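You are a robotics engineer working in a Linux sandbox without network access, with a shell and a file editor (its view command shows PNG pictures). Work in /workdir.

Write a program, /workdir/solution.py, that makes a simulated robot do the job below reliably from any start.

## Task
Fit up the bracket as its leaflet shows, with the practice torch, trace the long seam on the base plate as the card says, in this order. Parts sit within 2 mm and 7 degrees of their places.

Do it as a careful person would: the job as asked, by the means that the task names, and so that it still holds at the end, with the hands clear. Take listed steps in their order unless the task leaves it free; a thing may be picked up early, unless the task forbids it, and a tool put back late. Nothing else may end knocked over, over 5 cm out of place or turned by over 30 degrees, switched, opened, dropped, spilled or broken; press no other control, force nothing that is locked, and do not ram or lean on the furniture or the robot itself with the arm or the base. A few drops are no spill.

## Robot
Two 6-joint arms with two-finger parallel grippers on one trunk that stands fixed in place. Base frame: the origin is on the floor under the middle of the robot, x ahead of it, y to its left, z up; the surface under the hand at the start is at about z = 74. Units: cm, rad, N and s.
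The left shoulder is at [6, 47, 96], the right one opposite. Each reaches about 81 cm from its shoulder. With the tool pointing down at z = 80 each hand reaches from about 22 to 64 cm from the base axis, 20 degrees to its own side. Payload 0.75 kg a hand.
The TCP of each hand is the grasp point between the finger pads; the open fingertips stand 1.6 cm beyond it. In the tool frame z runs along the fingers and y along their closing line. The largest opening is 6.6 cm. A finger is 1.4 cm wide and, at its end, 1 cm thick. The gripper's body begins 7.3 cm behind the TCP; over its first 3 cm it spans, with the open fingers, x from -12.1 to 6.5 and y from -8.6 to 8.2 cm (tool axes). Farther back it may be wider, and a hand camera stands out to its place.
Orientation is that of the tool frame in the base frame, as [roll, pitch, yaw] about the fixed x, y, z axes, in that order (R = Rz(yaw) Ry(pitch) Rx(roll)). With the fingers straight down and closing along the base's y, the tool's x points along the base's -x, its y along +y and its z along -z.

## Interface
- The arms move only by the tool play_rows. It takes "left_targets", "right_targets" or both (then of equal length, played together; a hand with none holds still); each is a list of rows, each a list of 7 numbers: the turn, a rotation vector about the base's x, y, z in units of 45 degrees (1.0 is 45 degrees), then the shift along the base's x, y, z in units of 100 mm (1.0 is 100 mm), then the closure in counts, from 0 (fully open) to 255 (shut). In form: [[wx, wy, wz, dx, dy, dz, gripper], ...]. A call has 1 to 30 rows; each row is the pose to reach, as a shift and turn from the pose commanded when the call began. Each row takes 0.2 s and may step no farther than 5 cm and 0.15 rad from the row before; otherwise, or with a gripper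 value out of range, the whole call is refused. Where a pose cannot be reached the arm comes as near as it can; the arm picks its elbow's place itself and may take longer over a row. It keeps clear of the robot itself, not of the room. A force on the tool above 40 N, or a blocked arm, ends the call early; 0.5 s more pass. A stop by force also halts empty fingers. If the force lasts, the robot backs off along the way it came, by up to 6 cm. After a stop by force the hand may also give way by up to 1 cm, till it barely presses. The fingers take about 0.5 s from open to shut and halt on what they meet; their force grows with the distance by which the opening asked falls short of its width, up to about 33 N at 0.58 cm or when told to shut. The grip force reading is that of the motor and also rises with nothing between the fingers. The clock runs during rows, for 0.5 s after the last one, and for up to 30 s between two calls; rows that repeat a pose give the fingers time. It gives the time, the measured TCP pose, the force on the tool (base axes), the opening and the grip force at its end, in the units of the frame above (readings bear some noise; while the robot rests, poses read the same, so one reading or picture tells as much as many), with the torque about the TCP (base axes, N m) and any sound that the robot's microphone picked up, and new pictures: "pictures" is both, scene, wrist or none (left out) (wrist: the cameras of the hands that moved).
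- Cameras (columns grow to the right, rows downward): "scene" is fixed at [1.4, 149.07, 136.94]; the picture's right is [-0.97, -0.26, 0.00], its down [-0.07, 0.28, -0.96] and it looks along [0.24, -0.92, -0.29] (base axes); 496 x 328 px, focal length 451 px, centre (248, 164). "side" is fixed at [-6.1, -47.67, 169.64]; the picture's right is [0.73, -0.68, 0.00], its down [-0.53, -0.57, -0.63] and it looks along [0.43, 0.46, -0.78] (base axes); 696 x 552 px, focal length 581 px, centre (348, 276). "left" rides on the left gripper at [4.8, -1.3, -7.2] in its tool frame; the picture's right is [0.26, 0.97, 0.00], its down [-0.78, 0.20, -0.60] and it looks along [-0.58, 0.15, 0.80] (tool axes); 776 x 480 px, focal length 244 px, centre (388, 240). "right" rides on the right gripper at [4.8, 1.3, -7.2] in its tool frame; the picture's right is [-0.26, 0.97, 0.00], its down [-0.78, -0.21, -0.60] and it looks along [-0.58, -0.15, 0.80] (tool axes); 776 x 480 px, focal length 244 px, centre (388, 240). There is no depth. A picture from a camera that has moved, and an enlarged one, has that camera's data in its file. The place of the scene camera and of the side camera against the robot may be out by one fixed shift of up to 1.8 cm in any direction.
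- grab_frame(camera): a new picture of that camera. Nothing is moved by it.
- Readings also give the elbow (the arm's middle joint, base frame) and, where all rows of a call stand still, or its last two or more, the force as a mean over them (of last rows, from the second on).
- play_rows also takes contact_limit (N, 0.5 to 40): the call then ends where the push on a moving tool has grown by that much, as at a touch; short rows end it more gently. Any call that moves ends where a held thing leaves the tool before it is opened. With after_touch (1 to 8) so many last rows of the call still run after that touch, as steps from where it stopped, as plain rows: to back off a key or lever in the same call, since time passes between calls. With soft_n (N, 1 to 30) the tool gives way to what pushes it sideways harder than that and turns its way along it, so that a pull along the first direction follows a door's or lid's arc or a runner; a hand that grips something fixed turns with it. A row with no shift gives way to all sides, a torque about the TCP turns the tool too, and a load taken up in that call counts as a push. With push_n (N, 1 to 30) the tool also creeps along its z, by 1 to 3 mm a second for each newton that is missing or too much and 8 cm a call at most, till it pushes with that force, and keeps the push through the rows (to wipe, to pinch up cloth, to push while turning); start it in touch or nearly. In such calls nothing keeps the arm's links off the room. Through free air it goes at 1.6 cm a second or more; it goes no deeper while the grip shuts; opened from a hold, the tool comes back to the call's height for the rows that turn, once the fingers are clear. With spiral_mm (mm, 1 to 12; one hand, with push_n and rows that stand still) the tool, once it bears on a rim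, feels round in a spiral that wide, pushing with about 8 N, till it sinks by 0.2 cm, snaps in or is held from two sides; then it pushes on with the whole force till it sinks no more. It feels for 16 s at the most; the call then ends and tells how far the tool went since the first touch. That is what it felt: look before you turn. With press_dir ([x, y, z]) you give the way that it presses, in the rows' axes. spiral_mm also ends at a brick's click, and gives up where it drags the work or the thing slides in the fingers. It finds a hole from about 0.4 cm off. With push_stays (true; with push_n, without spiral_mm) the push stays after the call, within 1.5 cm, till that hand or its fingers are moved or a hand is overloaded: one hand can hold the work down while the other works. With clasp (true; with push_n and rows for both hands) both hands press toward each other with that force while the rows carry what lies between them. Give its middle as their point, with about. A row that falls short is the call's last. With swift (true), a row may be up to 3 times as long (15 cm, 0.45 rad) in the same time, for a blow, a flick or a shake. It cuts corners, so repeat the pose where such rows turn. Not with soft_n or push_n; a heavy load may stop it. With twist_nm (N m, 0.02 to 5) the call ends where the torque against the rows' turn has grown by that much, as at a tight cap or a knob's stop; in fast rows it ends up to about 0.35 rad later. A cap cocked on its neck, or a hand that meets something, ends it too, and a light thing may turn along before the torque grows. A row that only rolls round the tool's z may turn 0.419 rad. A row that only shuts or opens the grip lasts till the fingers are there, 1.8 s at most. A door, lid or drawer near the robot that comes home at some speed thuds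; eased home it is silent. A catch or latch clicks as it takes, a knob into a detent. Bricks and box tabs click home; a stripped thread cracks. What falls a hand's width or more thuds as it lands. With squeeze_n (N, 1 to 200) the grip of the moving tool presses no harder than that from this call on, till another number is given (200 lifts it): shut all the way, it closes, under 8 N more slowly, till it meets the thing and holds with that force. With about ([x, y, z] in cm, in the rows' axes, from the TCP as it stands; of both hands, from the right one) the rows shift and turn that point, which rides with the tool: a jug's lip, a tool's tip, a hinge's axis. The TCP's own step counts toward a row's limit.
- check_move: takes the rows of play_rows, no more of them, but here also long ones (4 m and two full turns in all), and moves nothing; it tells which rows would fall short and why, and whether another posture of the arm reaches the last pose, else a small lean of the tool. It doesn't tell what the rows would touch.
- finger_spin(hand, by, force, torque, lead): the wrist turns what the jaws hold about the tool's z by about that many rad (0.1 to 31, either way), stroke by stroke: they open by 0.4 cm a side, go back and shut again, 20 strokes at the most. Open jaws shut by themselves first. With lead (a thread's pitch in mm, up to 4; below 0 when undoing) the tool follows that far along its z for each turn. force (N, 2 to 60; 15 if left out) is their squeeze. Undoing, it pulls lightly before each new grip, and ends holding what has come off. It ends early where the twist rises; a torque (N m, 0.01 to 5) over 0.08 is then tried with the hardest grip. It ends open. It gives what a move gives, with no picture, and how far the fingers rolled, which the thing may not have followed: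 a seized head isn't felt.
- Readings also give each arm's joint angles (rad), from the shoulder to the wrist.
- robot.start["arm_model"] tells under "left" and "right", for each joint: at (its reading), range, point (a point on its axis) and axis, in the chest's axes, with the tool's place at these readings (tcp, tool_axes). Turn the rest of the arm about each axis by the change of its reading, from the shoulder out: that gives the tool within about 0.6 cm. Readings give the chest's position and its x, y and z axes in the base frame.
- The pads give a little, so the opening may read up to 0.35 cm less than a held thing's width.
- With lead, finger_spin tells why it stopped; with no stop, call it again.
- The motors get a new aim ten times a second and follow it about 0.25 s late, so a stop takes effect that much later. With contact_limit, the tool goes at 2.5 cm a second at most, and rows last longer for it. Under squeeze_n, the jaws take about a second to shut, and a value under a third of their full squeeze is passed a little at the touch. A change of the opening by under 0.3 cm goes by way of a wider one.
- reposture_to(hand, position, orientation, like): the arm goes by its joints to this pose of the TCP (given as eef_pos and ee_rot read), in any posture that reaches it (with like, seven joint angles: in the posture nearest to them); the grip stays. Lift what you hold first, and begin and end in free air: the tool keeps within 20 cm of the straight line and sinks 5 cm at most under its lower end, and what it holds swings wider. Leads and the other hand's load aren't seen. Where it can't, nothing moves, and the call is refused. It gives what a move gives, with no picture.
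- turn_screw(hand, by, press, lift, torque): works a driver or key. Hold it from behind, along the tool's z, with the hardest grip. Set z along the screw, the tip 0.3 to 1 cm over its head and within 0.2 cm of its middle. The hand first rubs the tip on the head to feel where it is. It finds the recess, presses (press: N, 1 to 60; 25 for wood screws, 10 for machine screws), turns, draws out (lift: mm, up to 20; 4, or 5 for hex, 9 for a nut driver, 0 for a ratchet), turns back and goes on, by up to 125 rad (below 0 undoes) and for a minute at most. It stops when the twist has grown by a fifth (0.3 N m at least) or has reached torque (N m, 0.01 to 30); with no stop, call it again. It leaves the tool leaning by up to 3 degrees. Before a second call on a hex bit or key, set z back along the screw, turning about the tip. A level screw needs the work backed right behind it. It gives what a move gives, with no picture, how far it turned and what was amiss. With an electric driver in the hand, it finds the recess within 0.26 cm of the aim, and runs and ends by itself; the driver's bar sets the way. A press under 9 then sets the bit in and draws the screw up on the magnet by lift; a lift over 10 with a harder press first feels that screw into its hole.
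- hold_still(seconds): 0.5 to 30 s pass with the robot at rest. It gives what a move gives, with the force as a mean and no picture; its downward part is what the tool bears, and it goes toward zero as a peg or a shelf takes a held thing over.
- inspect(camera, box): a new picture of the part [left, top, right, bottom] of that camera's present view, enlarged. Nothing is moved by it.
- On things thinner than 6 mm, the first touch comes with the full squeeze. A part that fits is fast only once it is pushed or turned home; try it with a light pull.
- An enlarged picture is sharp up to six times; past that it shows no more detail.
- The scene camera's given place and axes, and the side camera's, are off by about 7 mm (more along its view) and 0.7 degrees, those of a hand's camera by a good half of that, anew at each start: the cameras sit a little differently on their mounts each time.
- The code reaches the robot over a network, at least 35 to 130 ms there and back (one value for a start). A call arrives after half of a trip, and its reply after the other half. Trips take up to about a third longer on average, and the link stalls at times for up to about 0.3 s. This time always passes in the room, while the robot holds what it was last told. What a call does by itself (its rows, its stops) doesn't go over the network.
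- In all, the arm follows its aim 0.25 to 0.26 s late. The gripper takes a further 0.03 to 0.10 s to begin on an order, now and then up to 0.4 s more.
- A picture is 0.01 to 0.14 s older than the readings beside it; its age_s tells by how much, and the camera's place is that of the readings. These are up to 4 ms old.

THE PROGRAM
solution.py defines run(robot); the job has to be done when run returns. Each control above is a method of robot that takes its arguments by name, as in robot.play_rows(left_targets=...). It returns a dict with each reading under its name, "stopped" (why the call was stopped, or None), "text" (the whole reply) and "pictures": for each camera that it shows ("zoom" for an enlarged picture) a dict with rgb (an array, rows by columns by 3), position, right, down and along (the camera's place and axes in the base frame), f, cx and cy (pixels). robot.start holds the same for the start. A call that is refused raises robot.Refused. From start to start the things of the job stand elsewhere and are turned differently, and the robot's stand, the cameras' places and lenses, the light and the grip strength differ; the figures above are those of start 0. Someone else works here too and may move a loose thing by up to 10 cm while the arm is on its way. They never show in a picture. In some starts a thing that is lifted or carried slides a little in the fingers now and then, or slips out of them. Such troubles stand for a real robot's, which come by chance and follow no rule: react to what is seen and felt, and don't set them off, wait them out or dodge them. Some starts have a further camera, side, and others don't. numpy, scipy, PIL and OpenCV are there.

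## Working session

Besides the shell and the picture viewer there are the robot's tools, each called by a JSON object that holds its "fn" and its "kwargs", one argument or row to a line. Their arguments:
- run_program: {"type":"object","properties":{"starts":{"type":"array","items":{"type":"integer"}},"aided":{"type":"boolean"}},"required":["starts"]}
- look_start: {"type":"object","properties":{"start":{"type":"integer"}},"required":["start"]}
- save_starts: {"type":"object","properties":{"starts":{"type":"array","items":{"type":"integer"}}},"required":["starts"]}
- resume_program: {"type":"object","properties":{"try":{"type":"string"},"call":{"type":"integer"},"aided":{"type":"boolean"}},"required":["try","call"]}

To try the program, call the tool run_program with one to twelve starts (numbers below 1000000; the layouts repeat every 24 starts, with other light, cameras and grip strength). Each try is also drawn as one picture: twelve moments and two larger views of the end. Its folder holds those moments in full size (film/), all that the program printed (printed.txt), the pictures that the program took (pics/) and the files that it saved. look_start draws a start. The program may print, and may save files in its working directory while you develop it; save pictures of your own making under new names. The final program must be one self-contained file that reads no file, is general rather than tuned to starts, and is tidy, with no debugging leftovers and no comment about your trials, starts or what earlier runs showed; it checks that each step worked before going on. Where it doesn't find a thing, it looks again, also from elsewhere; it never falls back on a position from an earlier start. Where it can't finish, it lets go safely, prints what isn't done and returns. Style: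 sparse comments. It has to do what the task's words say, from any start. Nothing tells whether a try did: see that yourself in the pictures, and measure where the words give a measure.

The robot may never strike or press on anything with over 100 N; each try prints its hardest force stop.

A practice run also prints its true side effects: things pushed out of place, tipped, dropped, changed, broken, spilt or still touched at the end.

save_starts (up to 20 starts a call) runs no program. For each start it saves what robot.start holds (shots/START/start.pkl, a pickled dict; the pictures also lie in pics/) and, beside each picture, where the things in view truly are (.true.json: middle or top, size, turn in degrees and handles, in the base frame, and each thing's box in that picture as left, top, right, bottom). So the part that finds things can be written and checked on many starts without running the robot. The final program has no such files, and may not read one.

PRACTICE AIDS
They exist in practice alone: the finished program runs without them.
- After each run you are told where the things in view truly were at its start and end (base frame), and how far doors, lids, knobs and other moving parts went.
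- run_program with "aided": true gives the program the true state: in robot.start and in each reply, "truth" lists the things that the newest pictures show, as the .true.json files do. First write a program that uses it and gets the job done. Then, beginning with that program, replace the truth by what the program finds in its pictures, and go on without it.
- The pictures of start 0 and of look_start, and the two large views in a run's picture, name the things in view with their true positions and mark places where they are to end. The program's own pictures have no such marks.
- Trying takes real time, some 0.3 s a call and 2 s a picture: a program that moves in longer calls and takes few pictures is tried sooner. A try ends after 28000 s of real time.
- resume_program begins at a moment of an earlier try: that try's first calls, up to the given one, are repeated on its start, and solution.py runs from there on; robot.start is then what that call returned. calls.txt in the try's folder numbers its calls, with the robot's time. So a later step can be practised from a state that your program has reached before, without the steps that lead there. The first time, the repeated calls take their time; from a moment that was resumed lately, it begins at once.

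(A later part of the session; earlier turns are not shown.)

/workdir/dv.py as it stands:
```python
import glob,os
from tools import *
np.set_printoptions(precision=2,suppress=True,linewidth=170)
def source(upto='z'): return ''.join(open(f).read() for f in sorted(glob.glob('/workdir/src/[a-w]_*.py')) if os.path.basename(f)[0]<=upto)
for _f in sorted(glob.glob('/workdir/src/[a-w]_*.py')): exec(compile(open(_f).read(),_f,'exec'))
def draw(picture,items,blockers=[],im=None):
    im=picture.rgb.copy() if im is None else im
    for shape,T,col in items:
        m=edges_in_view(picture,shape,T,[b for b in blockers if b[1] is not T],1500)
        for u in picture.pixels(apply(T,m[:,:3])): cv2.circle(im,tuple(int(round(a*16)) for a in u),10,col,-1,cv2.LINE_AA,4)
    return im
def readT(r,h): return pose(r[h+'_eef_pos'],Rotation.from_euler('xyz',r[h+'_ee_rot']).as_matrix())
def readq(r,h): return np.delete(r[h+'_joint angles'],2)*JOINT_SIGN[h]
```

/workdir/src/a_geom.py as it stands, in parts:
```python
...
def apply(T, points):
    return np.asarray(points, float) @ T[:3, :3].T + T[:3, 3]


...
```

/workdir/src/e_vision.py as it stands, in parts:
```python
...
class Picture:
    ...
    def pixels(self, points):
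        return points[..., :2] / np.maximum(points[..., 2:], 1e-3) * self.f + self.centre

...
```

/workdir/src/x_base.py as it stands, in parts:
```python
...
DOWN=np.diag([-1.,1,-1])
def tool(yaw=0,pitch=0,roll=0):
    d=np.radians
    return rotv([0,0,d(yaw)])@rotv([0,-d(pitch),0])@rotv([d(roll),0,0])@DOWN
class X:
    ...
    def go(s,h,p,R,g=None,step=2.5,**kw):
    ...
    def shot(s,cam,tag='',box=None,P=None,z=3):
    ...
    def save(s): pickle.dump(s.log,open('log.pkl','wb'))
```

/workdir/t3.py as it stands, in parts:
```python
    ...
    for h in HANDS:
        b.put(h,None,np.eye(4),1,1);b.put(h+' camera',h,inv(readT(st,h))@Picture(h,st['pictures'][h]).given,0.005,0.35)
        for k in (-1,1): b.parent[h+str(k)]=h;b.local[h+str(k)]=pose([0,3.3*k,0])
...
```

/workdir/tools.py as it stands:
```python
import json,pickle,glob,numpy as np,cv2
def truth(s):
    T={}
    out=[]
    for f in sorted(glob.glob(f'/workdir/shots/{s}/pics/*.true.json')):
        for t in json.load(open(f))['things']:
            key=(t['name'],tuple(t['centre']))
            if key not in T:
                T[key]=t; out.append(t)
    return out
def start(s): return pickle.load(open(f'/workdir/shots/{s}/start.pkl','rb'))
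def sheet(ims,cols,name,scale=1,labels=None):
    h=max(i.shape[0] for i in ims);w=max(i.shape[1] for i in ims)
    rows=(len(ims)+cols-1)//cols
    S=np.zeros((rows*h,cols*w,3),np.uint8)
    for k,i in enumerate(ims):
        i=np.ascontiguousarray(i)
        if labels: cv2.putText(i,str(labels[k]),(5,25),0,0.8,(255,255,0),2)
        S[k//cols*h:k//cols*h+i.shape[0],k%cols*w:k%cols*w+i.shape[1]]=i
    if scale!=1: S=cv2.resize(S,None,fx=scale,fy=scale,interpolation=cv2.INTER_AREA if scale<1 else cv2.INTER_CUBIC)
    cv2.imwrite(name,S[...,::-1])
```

View /tmp/a.png

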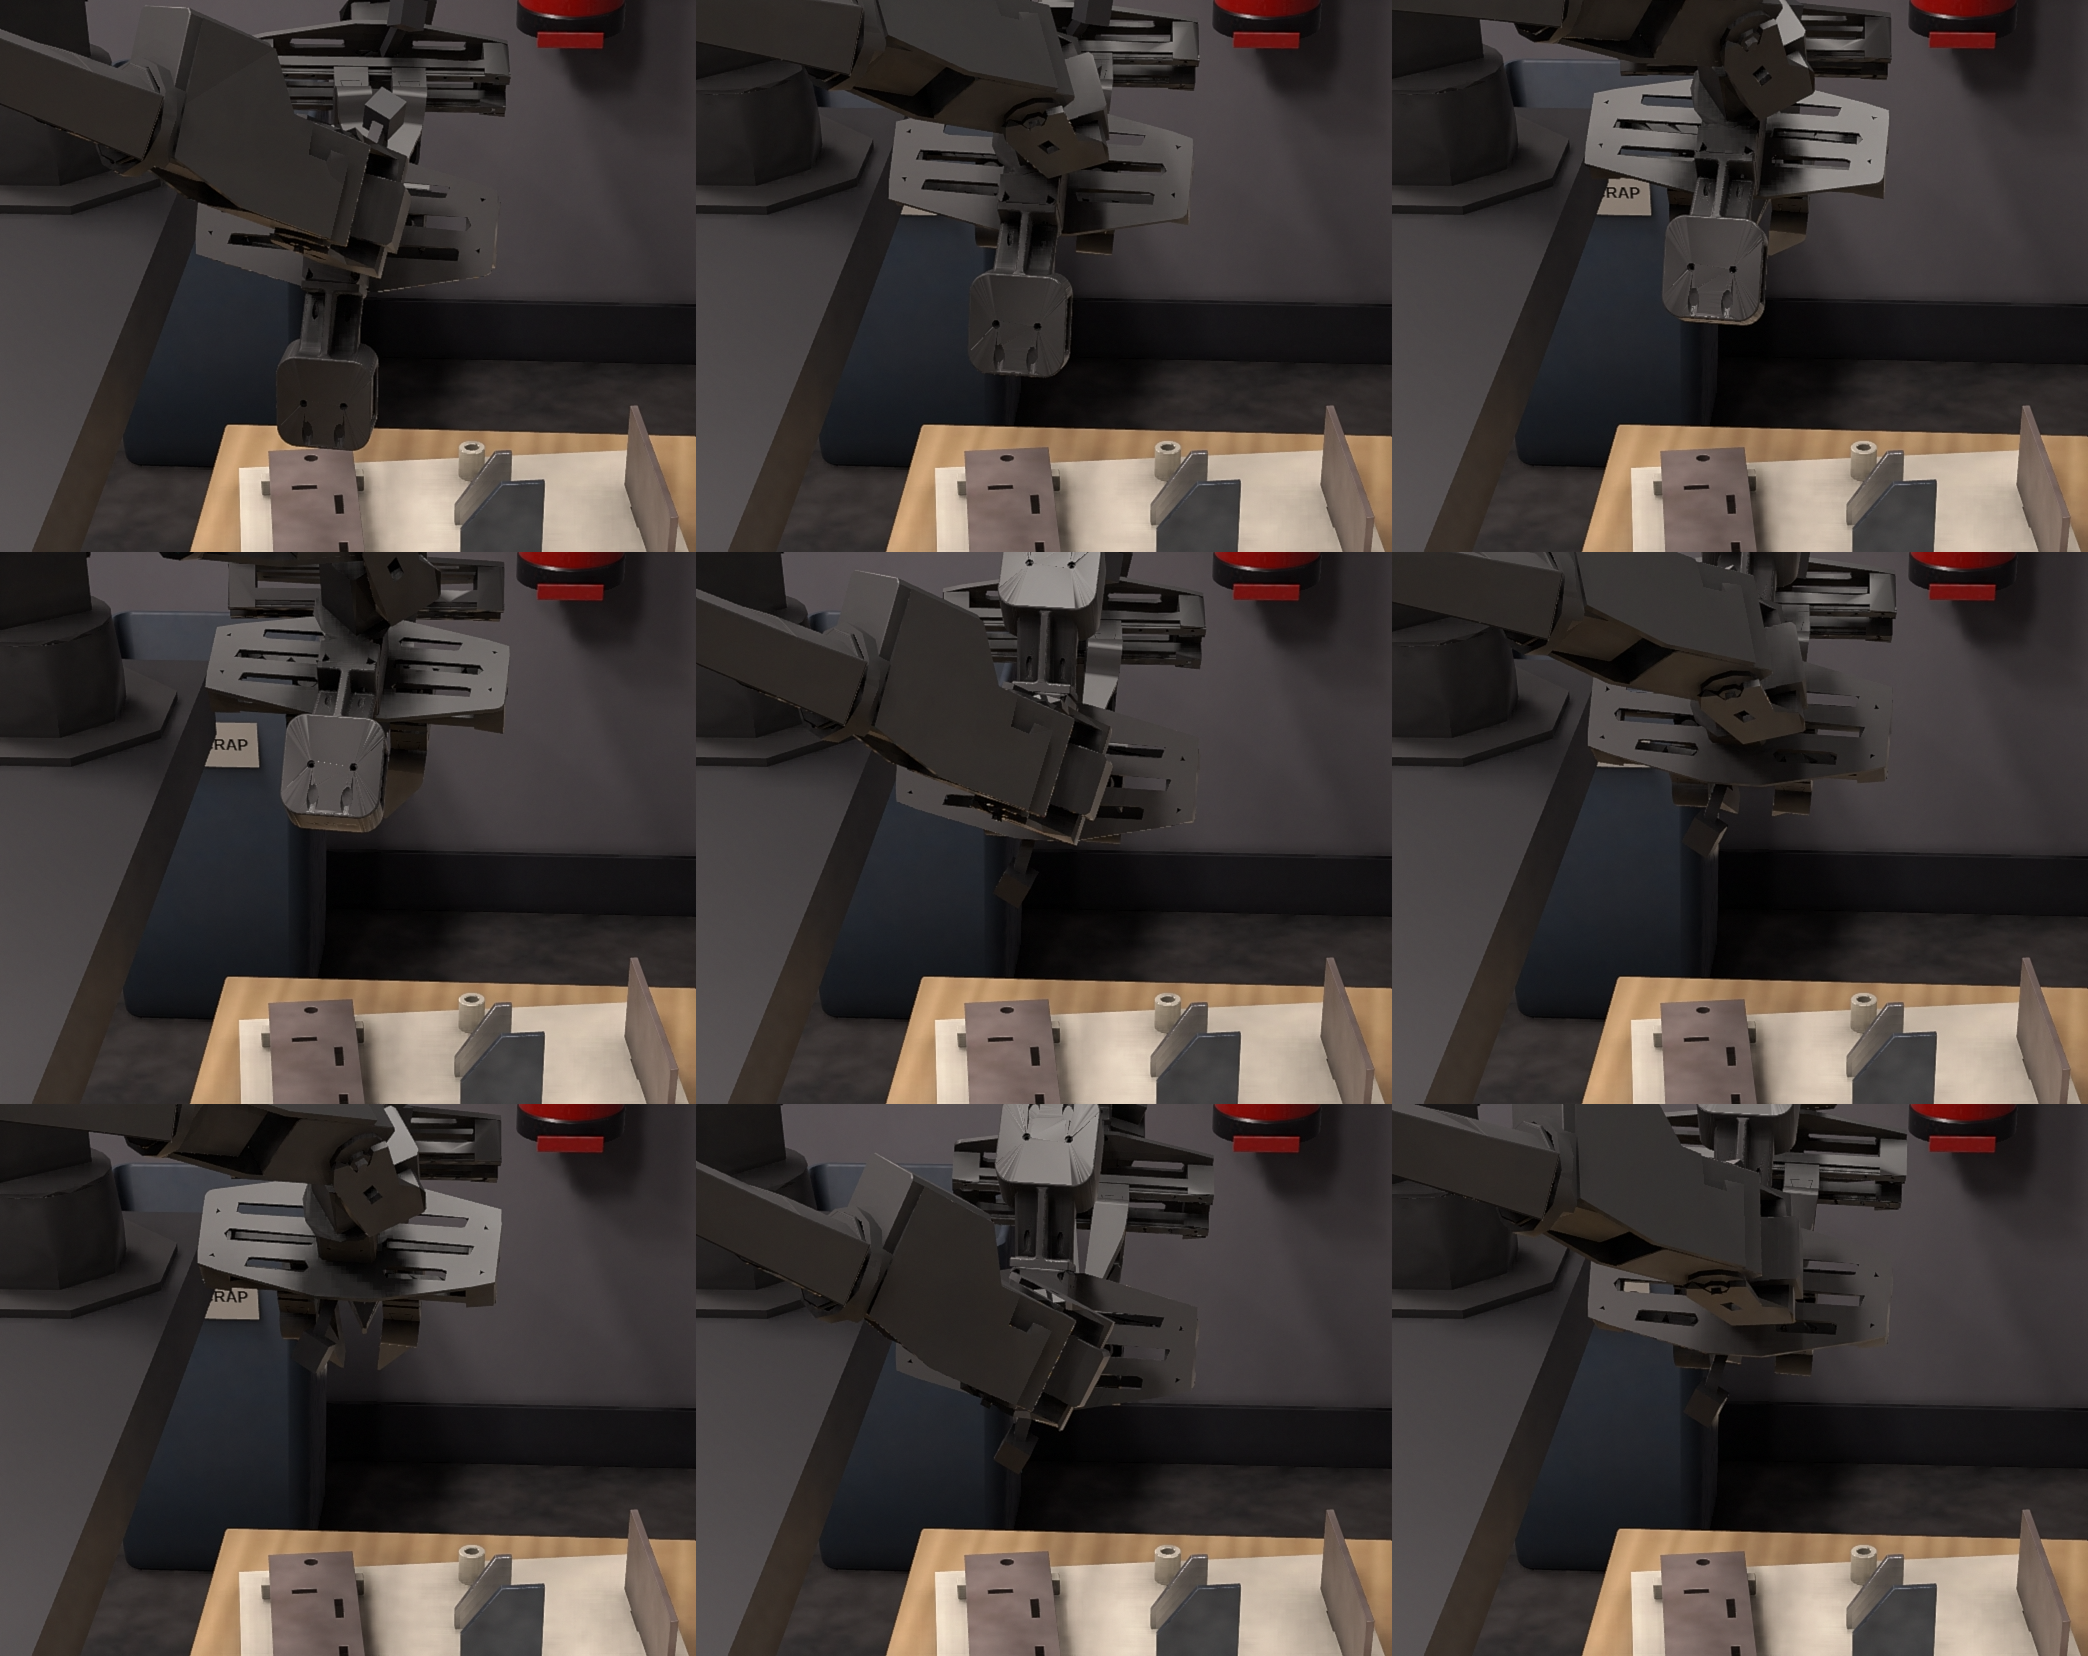

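View /tmp/b.png

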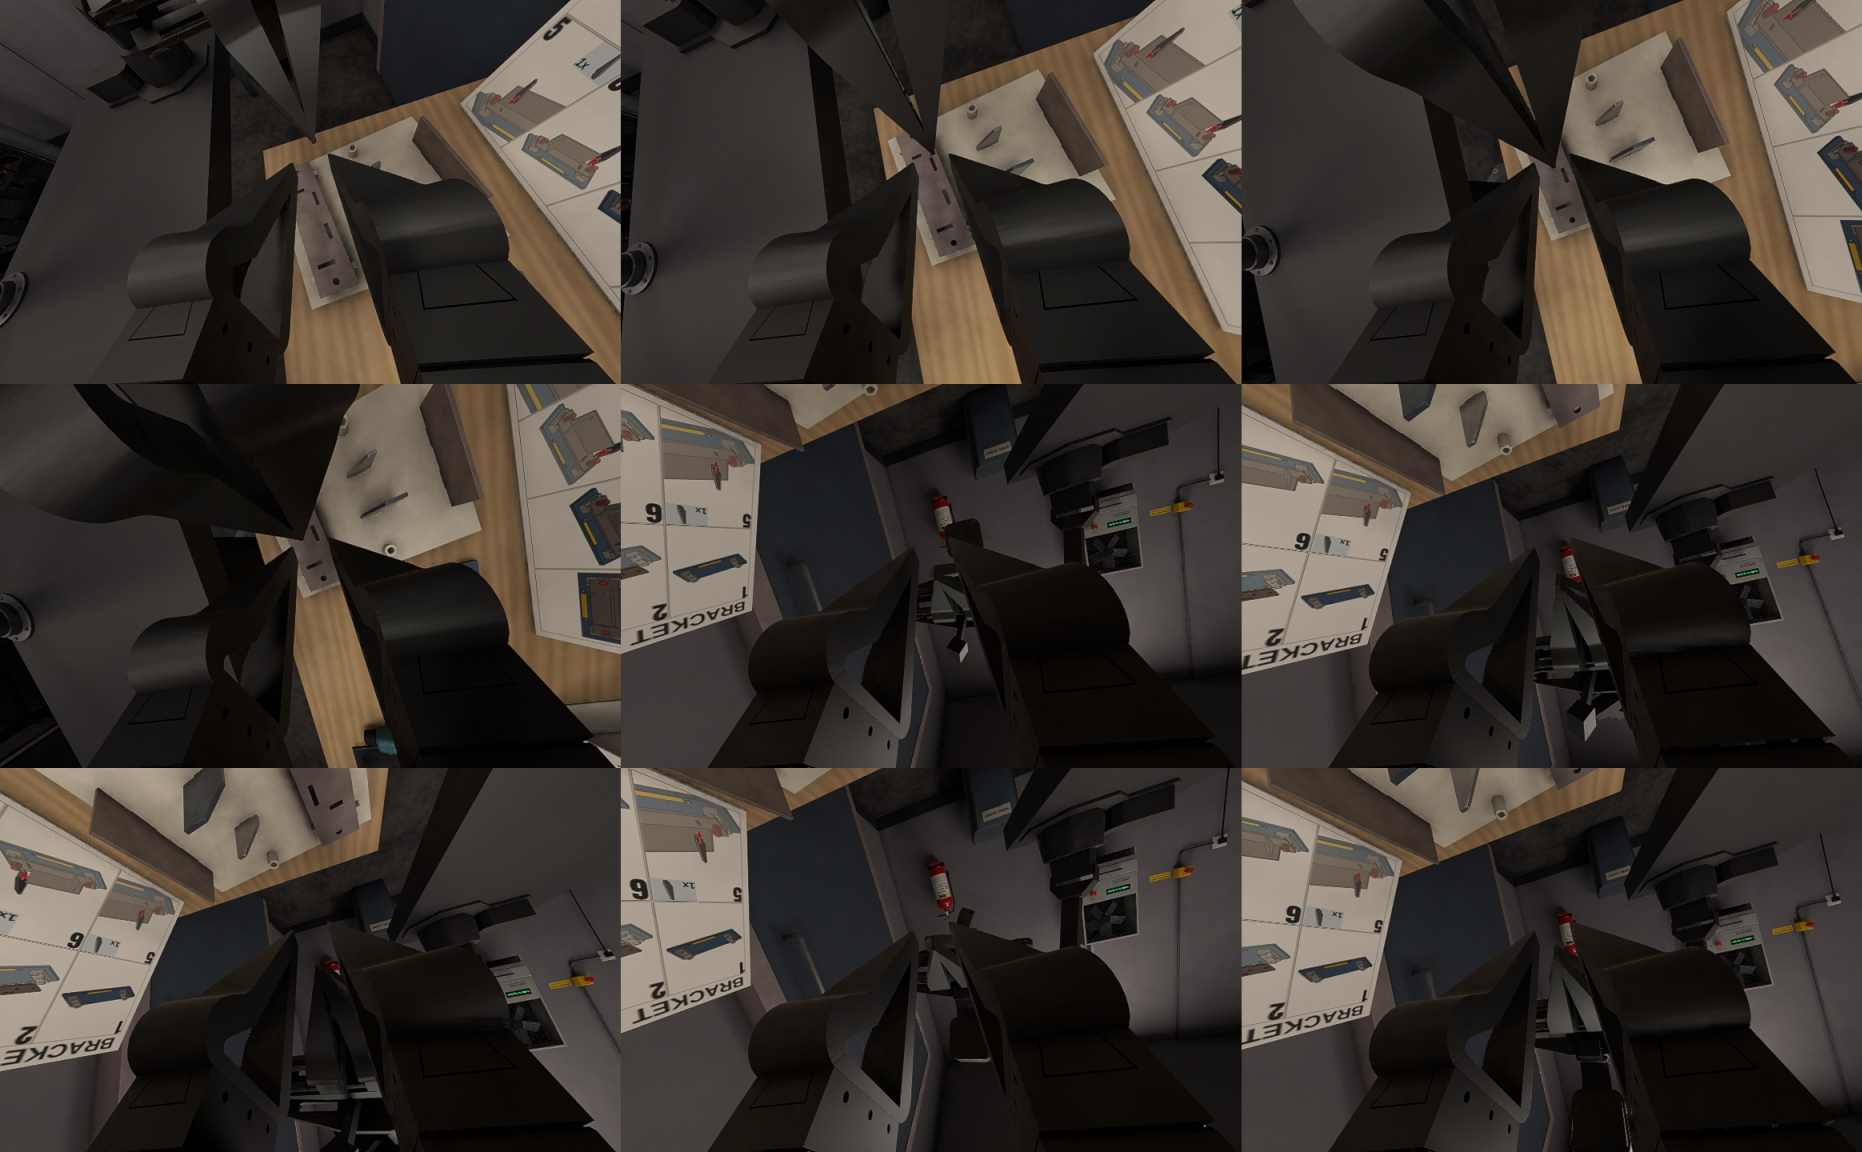

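```bash
cd /workdir && cat > /tmp/e.py <<'E'
def axes(along,xdir):
    z=np.array(along,float);z/=np.linalg.norm(z);x=np.array(xdir,float);x-=z*(x@z);x/=np.linalg.norm(x)
    return np.stack([x,np.cross(z,x),z],1)
def run(robot):
    x=X(robot)
    x.go('left',[30,40,105],DOWN);x.go('right',[30,-22,105],DOWN)
    x.go('right',[38,-8,88],DOWN)
    for yaw,g in ((0,0),(0,255),(45,255),(90,255),(90,0)):
        x.go('right',[38,-8,88],tool(yaw),g=g)
        x.shot('side',yaw);x.shot('side',P=[38,-8,98],z=2.5);x.shot('scene',yaw);x.shot('scene',P=[38,-8,98],z=4)
    x.go('right',[38,-25,100],DOWN)
    x.go('left',[38,8,88],DOWN)
    x.go('right',[38,-35,100],DOWN)
    for yaw,g in ((0,0),(0,255),(-90,255),(-90,0)):
        x.go('left',[38,8,88],tool(yaw),g=g)
        x.go('right',[38,-25,100],tool(90,40))
        x.shot('right',yaw);x.shot('right',P=[38,8,98],z=2)
    x.save()
E
cat src/x_base.py /tmp/e.py > solution.py
```

```text
(no output)
```

{"fn": "run_program", "kwargs": {
  "starts": [4]
}}

```text
start 4: the program ran to its end; ended at 50 s after 47 calls; force stops 0; side effects: none; picture: runs/011_start4/film.png
truly, at the start (base frame, cm): base plate middle [32.5, 2.2, 76.7], turned -82.0 degrees; web plate middle [53.8, 5.3, 77.9], turned -82.0 degrees; small gusset middle [43.0, 7.0, 77.5], turned 8.0 degrees; end plate middle [44.3, 0.7, 78.2], turned 8.0 degrees; red lock pin middle [50.7, -18.6, 77.2], turned 140.0 degrees; red lock pin middle [42.4, -25.3, 76.2], turned 131.0 degrees; practice torch middle [46.8, -39.9, 75.5], turned -88.0 degrees; cream parts board middle [41.9, 3.6, 75.7], turned -82.0 degrees; leaflet middle [73.2, -3.4, 87.3], turned -89.0 degrees; torch run card middle [71.2, -53.4, 87.3], turned -90.0 degrees
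truly, at the end (base frame, cm): base plate middle [32.5, 2.2, 76.7], turned -82.0 degrees; web plate middle [53.8, 5.3, 77.9], turned -82.0 degrees; small gusset middle [43.0, 7.0, 77.5], turned 8.0 degrees; end plate middle [44.3, 0.7, 78.2], turned 8.0 degrees; red lock pin middle [50.7, -18.6, 77.2], turned 140.0 degrees; red lock pin middle [42.4, -25.3, 76.2], turned 131.0 degrees; practice torch middle [46.8, -39.9, 75.5], turned -88.0 degrees; cream parts board middle [41.9, 3.6, 75.7], turned -82.0 degrees; leaflet middle [73.2, -3.4, 87.3], turned -89.0 degrees
```

```bash
cd /workdir && cat > t1.py <<'E'
from dv import *
L=pickle.load(open('runs/011_start4/log.pkl','rb'))
def rect(l,h,ax,off=(0,0)):
    p=Picture(l['cam'],l['pic']);T=inv(p.given)@readT(l['read'],h)
    k=22;u,v=np.meshgrid(np.arange(-15,13,1/k),np.arange(-26,4,1/k))
    P=np.zeros(u.shape+(3,));P[...,ax]=u;P[...,2]=v
    im=cv2.remap(p.rgb,p.pixels(apply(T,P)).astype('f4'),None,cv2.INTER_CUBIC)
    im=(255*(im/255)**0.55).astype('u1')
    for a in range(-14,13,2): cv2.line(im,((a+15)*k,0),((a+15)*k,999),(0,255,0) if a else (255,0,0),1);cv2.putText(im,str(a),((a+15)*k+2,12),0,.4,(255,255,0))
    for a in range(-24,4,2): cv2.line(im,(0,(a+26)*k),(999,(a+26)*k),(0,255,0) if a else (255,0,0),1);cv2.putText(im,str(a),(2,(a+26)*k-2),0,.4,(255,255,0))
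    return im
Z=[l for l in L if l['cam']=='right' and l['box'] is not None];S=[l for l in L if l['cam']=='side' and l['box'] is not None]
sheet([rect(Z[0],'left',0),rect(Z[2],'left',1),rect(Z[3],'left',1),rect(S[1],'right',0),rect(S[3],'right',1),rect(S[4],'right',1)],3,'/tmp/a.png')
E
python3 t1.py
```

```text
(no output)
```

View /tmp/a.png

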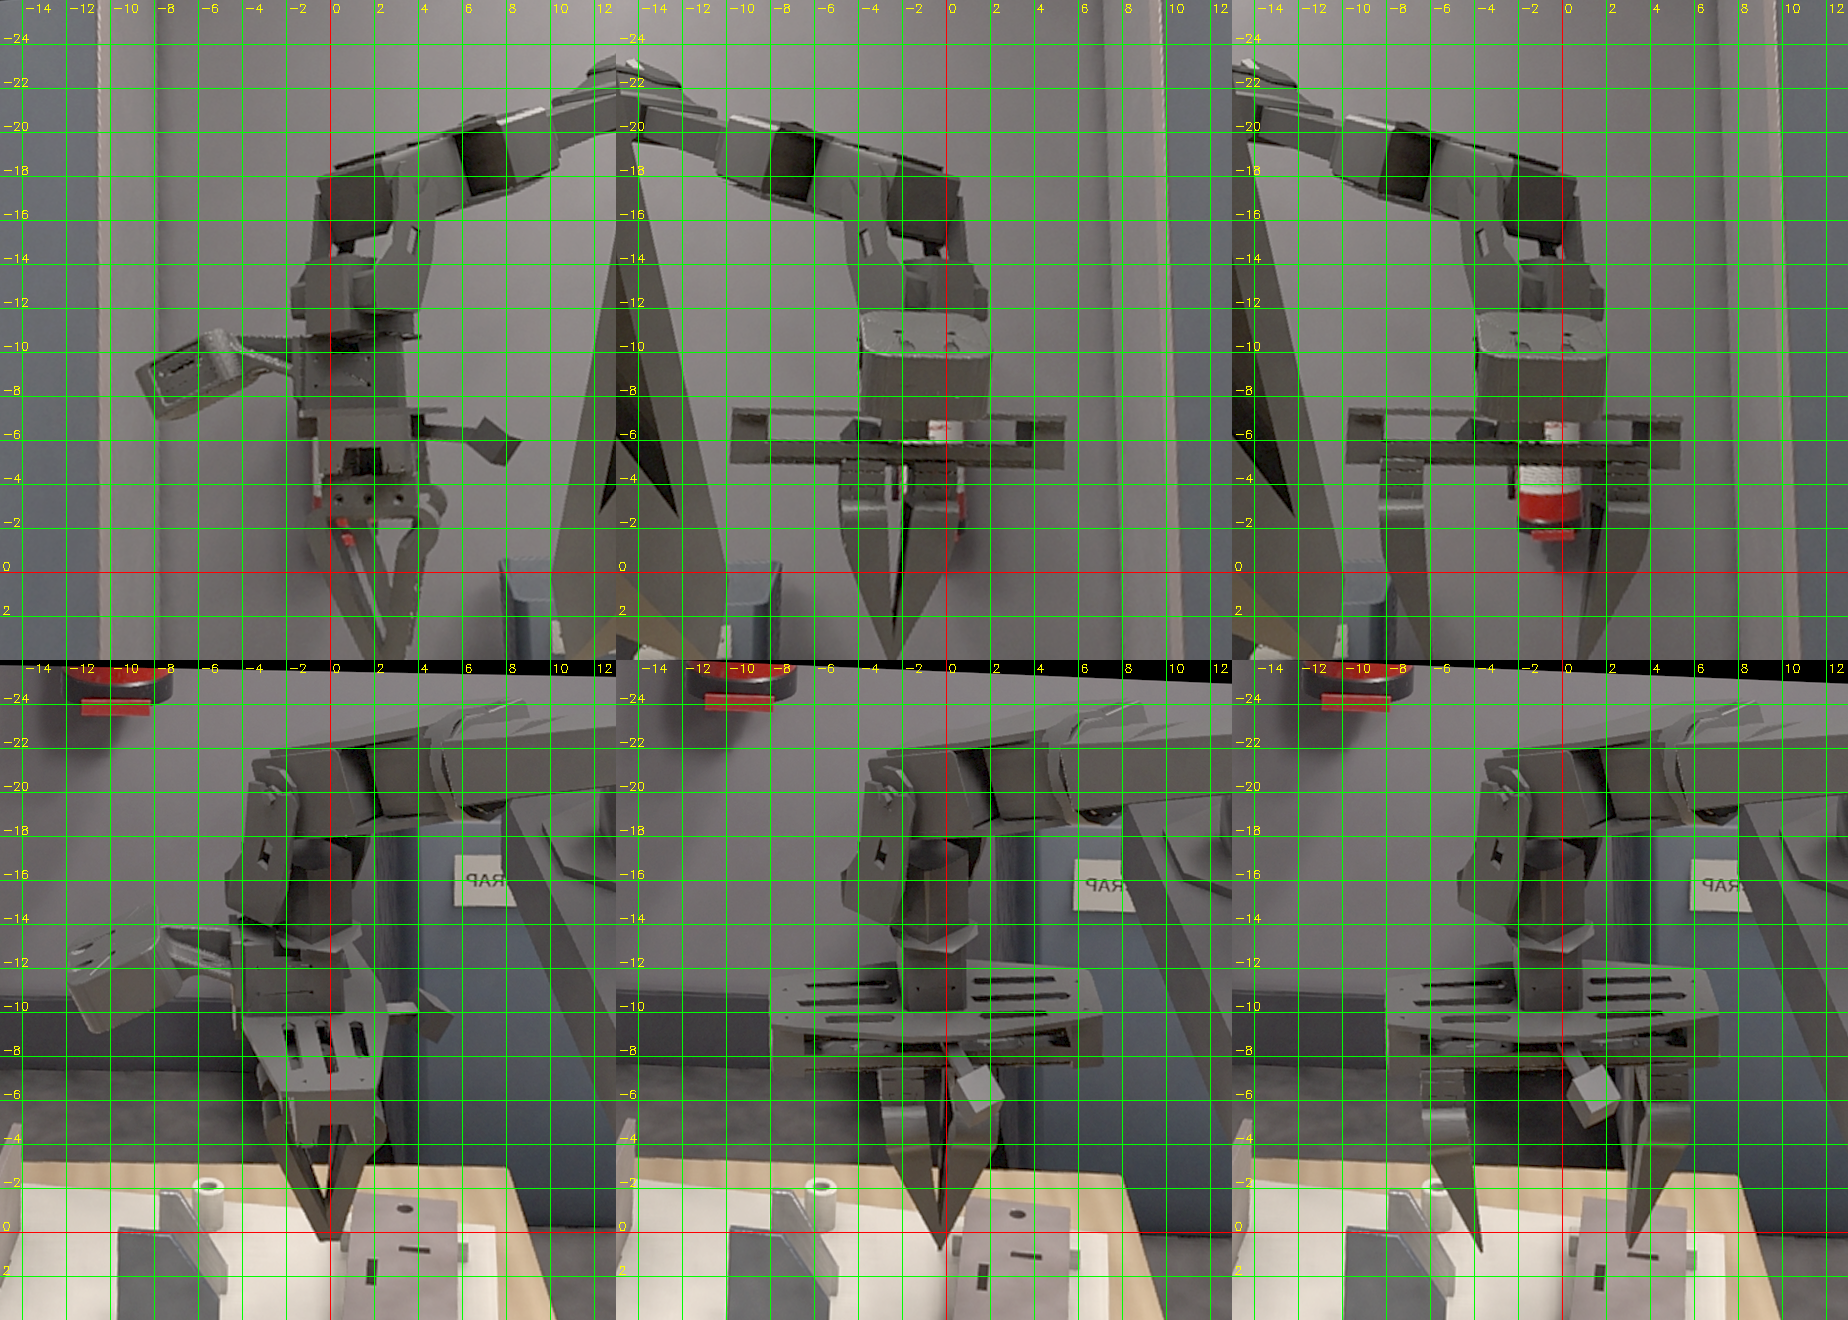

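```bash
cd /workdir && cat t6.py; sed -n '/^def run/,$p' runs/009_start10/solution.py; python3 t6.py | head -150
```

```text
from dv import *
S=np.full((4*250,6*330,3),255,'u1')
for row,(s,half) in enumerate(itertools.product((22,10),(0,1))):
    L=pickle.load(open(f'runs/009_start{s}/log.pkl','rb'))[half*70:half*70+70]
    n=np.array([l[0] for l in L]);q,a,b=(np.array([l[k] for l in L]) for k in (1,2,3))
    for j in range(6):
        mv=(a[1:,j]-b[:-1,j]);e=(q-a)[1:,j];e2=(q-b)[1:,j];ox,oy=j*330+165,row*250+125
        cv2.line(S,(ox-150,oy),(ox+150,oy),(200,200,200));cv2.line(S,(ox,oy-120),(ox,oy+120),(200,200,200))
        for t in (-2,-1,1,2): cv2.line(S,(ox-5,oy+40*t),(ox+5,oy+40*t),(0,0,0))
        for m,x,y,k in zip(mv,e,e2,n[1:]):
            P=(int(ox+m*2000),int(oy-x*4000));cv2.circle(S,P,3,{1:(0,0,255),3:(0,160,0),6:(255,0,0)}[k],-1);cv2.line(S,P,(P[0],int(oy-y*4000)),(0,0,0))
cv2.imwrite('/tmp/a.png',S)
def run(robot):
    rng=np.random.default_rng(0);log=[]
    robot.play_rows(left_targets=[[0,0,0,-0.05*(k+1),0.3*(k+1),0,0] for k in range(10)])
    h='right';D=np.diag([-1.,1,-1])
    rd=lambda r:pose(r[h+'_eef_pos'],Rotation.from_euler('xyz',r[h+'_ee_rot']).as_matrix())
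    for p in ([50,-18,88],[36,-25,90]):
        r=robot.reposture_to(hand=h,position=p,orientation=[np.pi,0,np.pi]);C=pose(p,D);q0=joints_for(h,C);q=q0.copy()
        for k in range(70):
            qn=q0+rng.uniform(-1,1,6)*(0.05 if k<35 else 0.025)
            n=[1,3,6][k%3];Ts=tool_at(h,q+(qn-q)*np.arange(1,n+1)[:,None]/n)
            if n==1 and gap(Ts[0],C)[1]+gap(Ts[0],C)[0]*.03>0.14: n=3;Ts=tool_at(h,q+(qn-q)*np.arange(1,n+1)[:,None]/n)
            r=robot.play_rows(right_targets=[list(np.r_[rotvec(T[:3,:3]@C[:3,:3].T)/(np.pi/4),(T[:3,3]-C[:3,3])/10,0]) for T in Ts])
            C=Ts[-1];q=qn;a=joints_for(h,rd(r));f=r[h+'_contact_force']
            b=a
            if k%2: r=robot.hold_still(seconds=1.5);b=joints_for(h,rd(r))
            log.append((n,q,a,b,f))
    pickle.dump(log,open('log.pkl','wb'))
```

View /tmp/a.png

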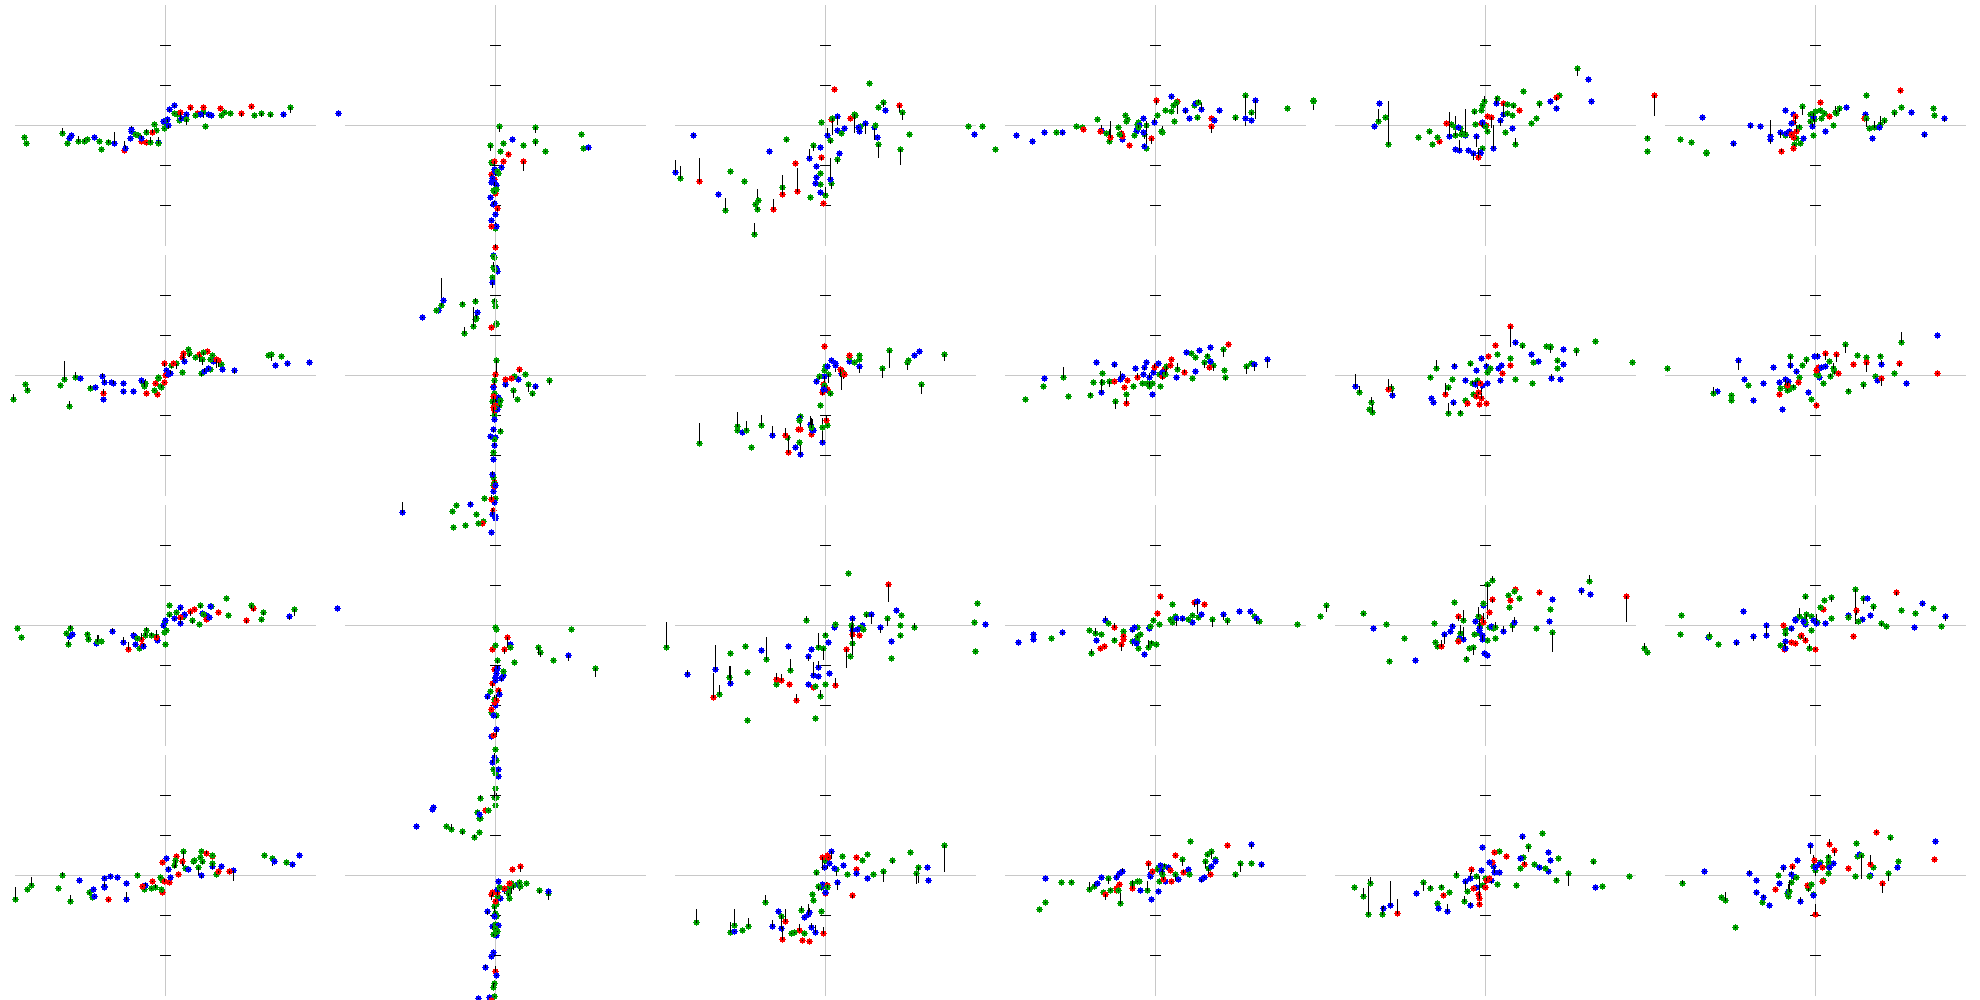

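```bash
cd /workdir && cat > t1.py <<'E'
from dv import *
def top(s,cam,z,k=5):
    p=Picture(cam,start(s)['pictures'][cam]);T=inv(p.given)
    y,x=np.meshgrid(np.arange(80,-80,-1/k),np.arange(40,-30,-1/k))
    P=np.stack([x,y,x*0+z],-1)
    im=cv2.remap(p.rgb,p.pixels(apply(T,P)).astype('f4'),None,cv2.INTER_CUBIC)
    im=(255*(im/255)**0.5).astype('u1')
    for a in range(-80,80,10): cv2.line(im,((80-a)*k,0),((80-a)*k,999),(0,255,0),1);cv2.putText(im,str(a),((80-a)*k+2,12),0,.4,(255,255,0))
    for a in range(-30,40,10): cv2.line(im,(0,(40-a)*k),(999,(40-a)*k),(0,255,0),1);cv2.putText(im,str(a),(2,(40-a)*k-2),0,.4,(255,255,0))
    return im
sheet([top(s,'side',83.3) for s in (16,11,13,22,4,23)],2,'/tmp/a.png')
E
python3 t1.py
```

```text
(no output)
```

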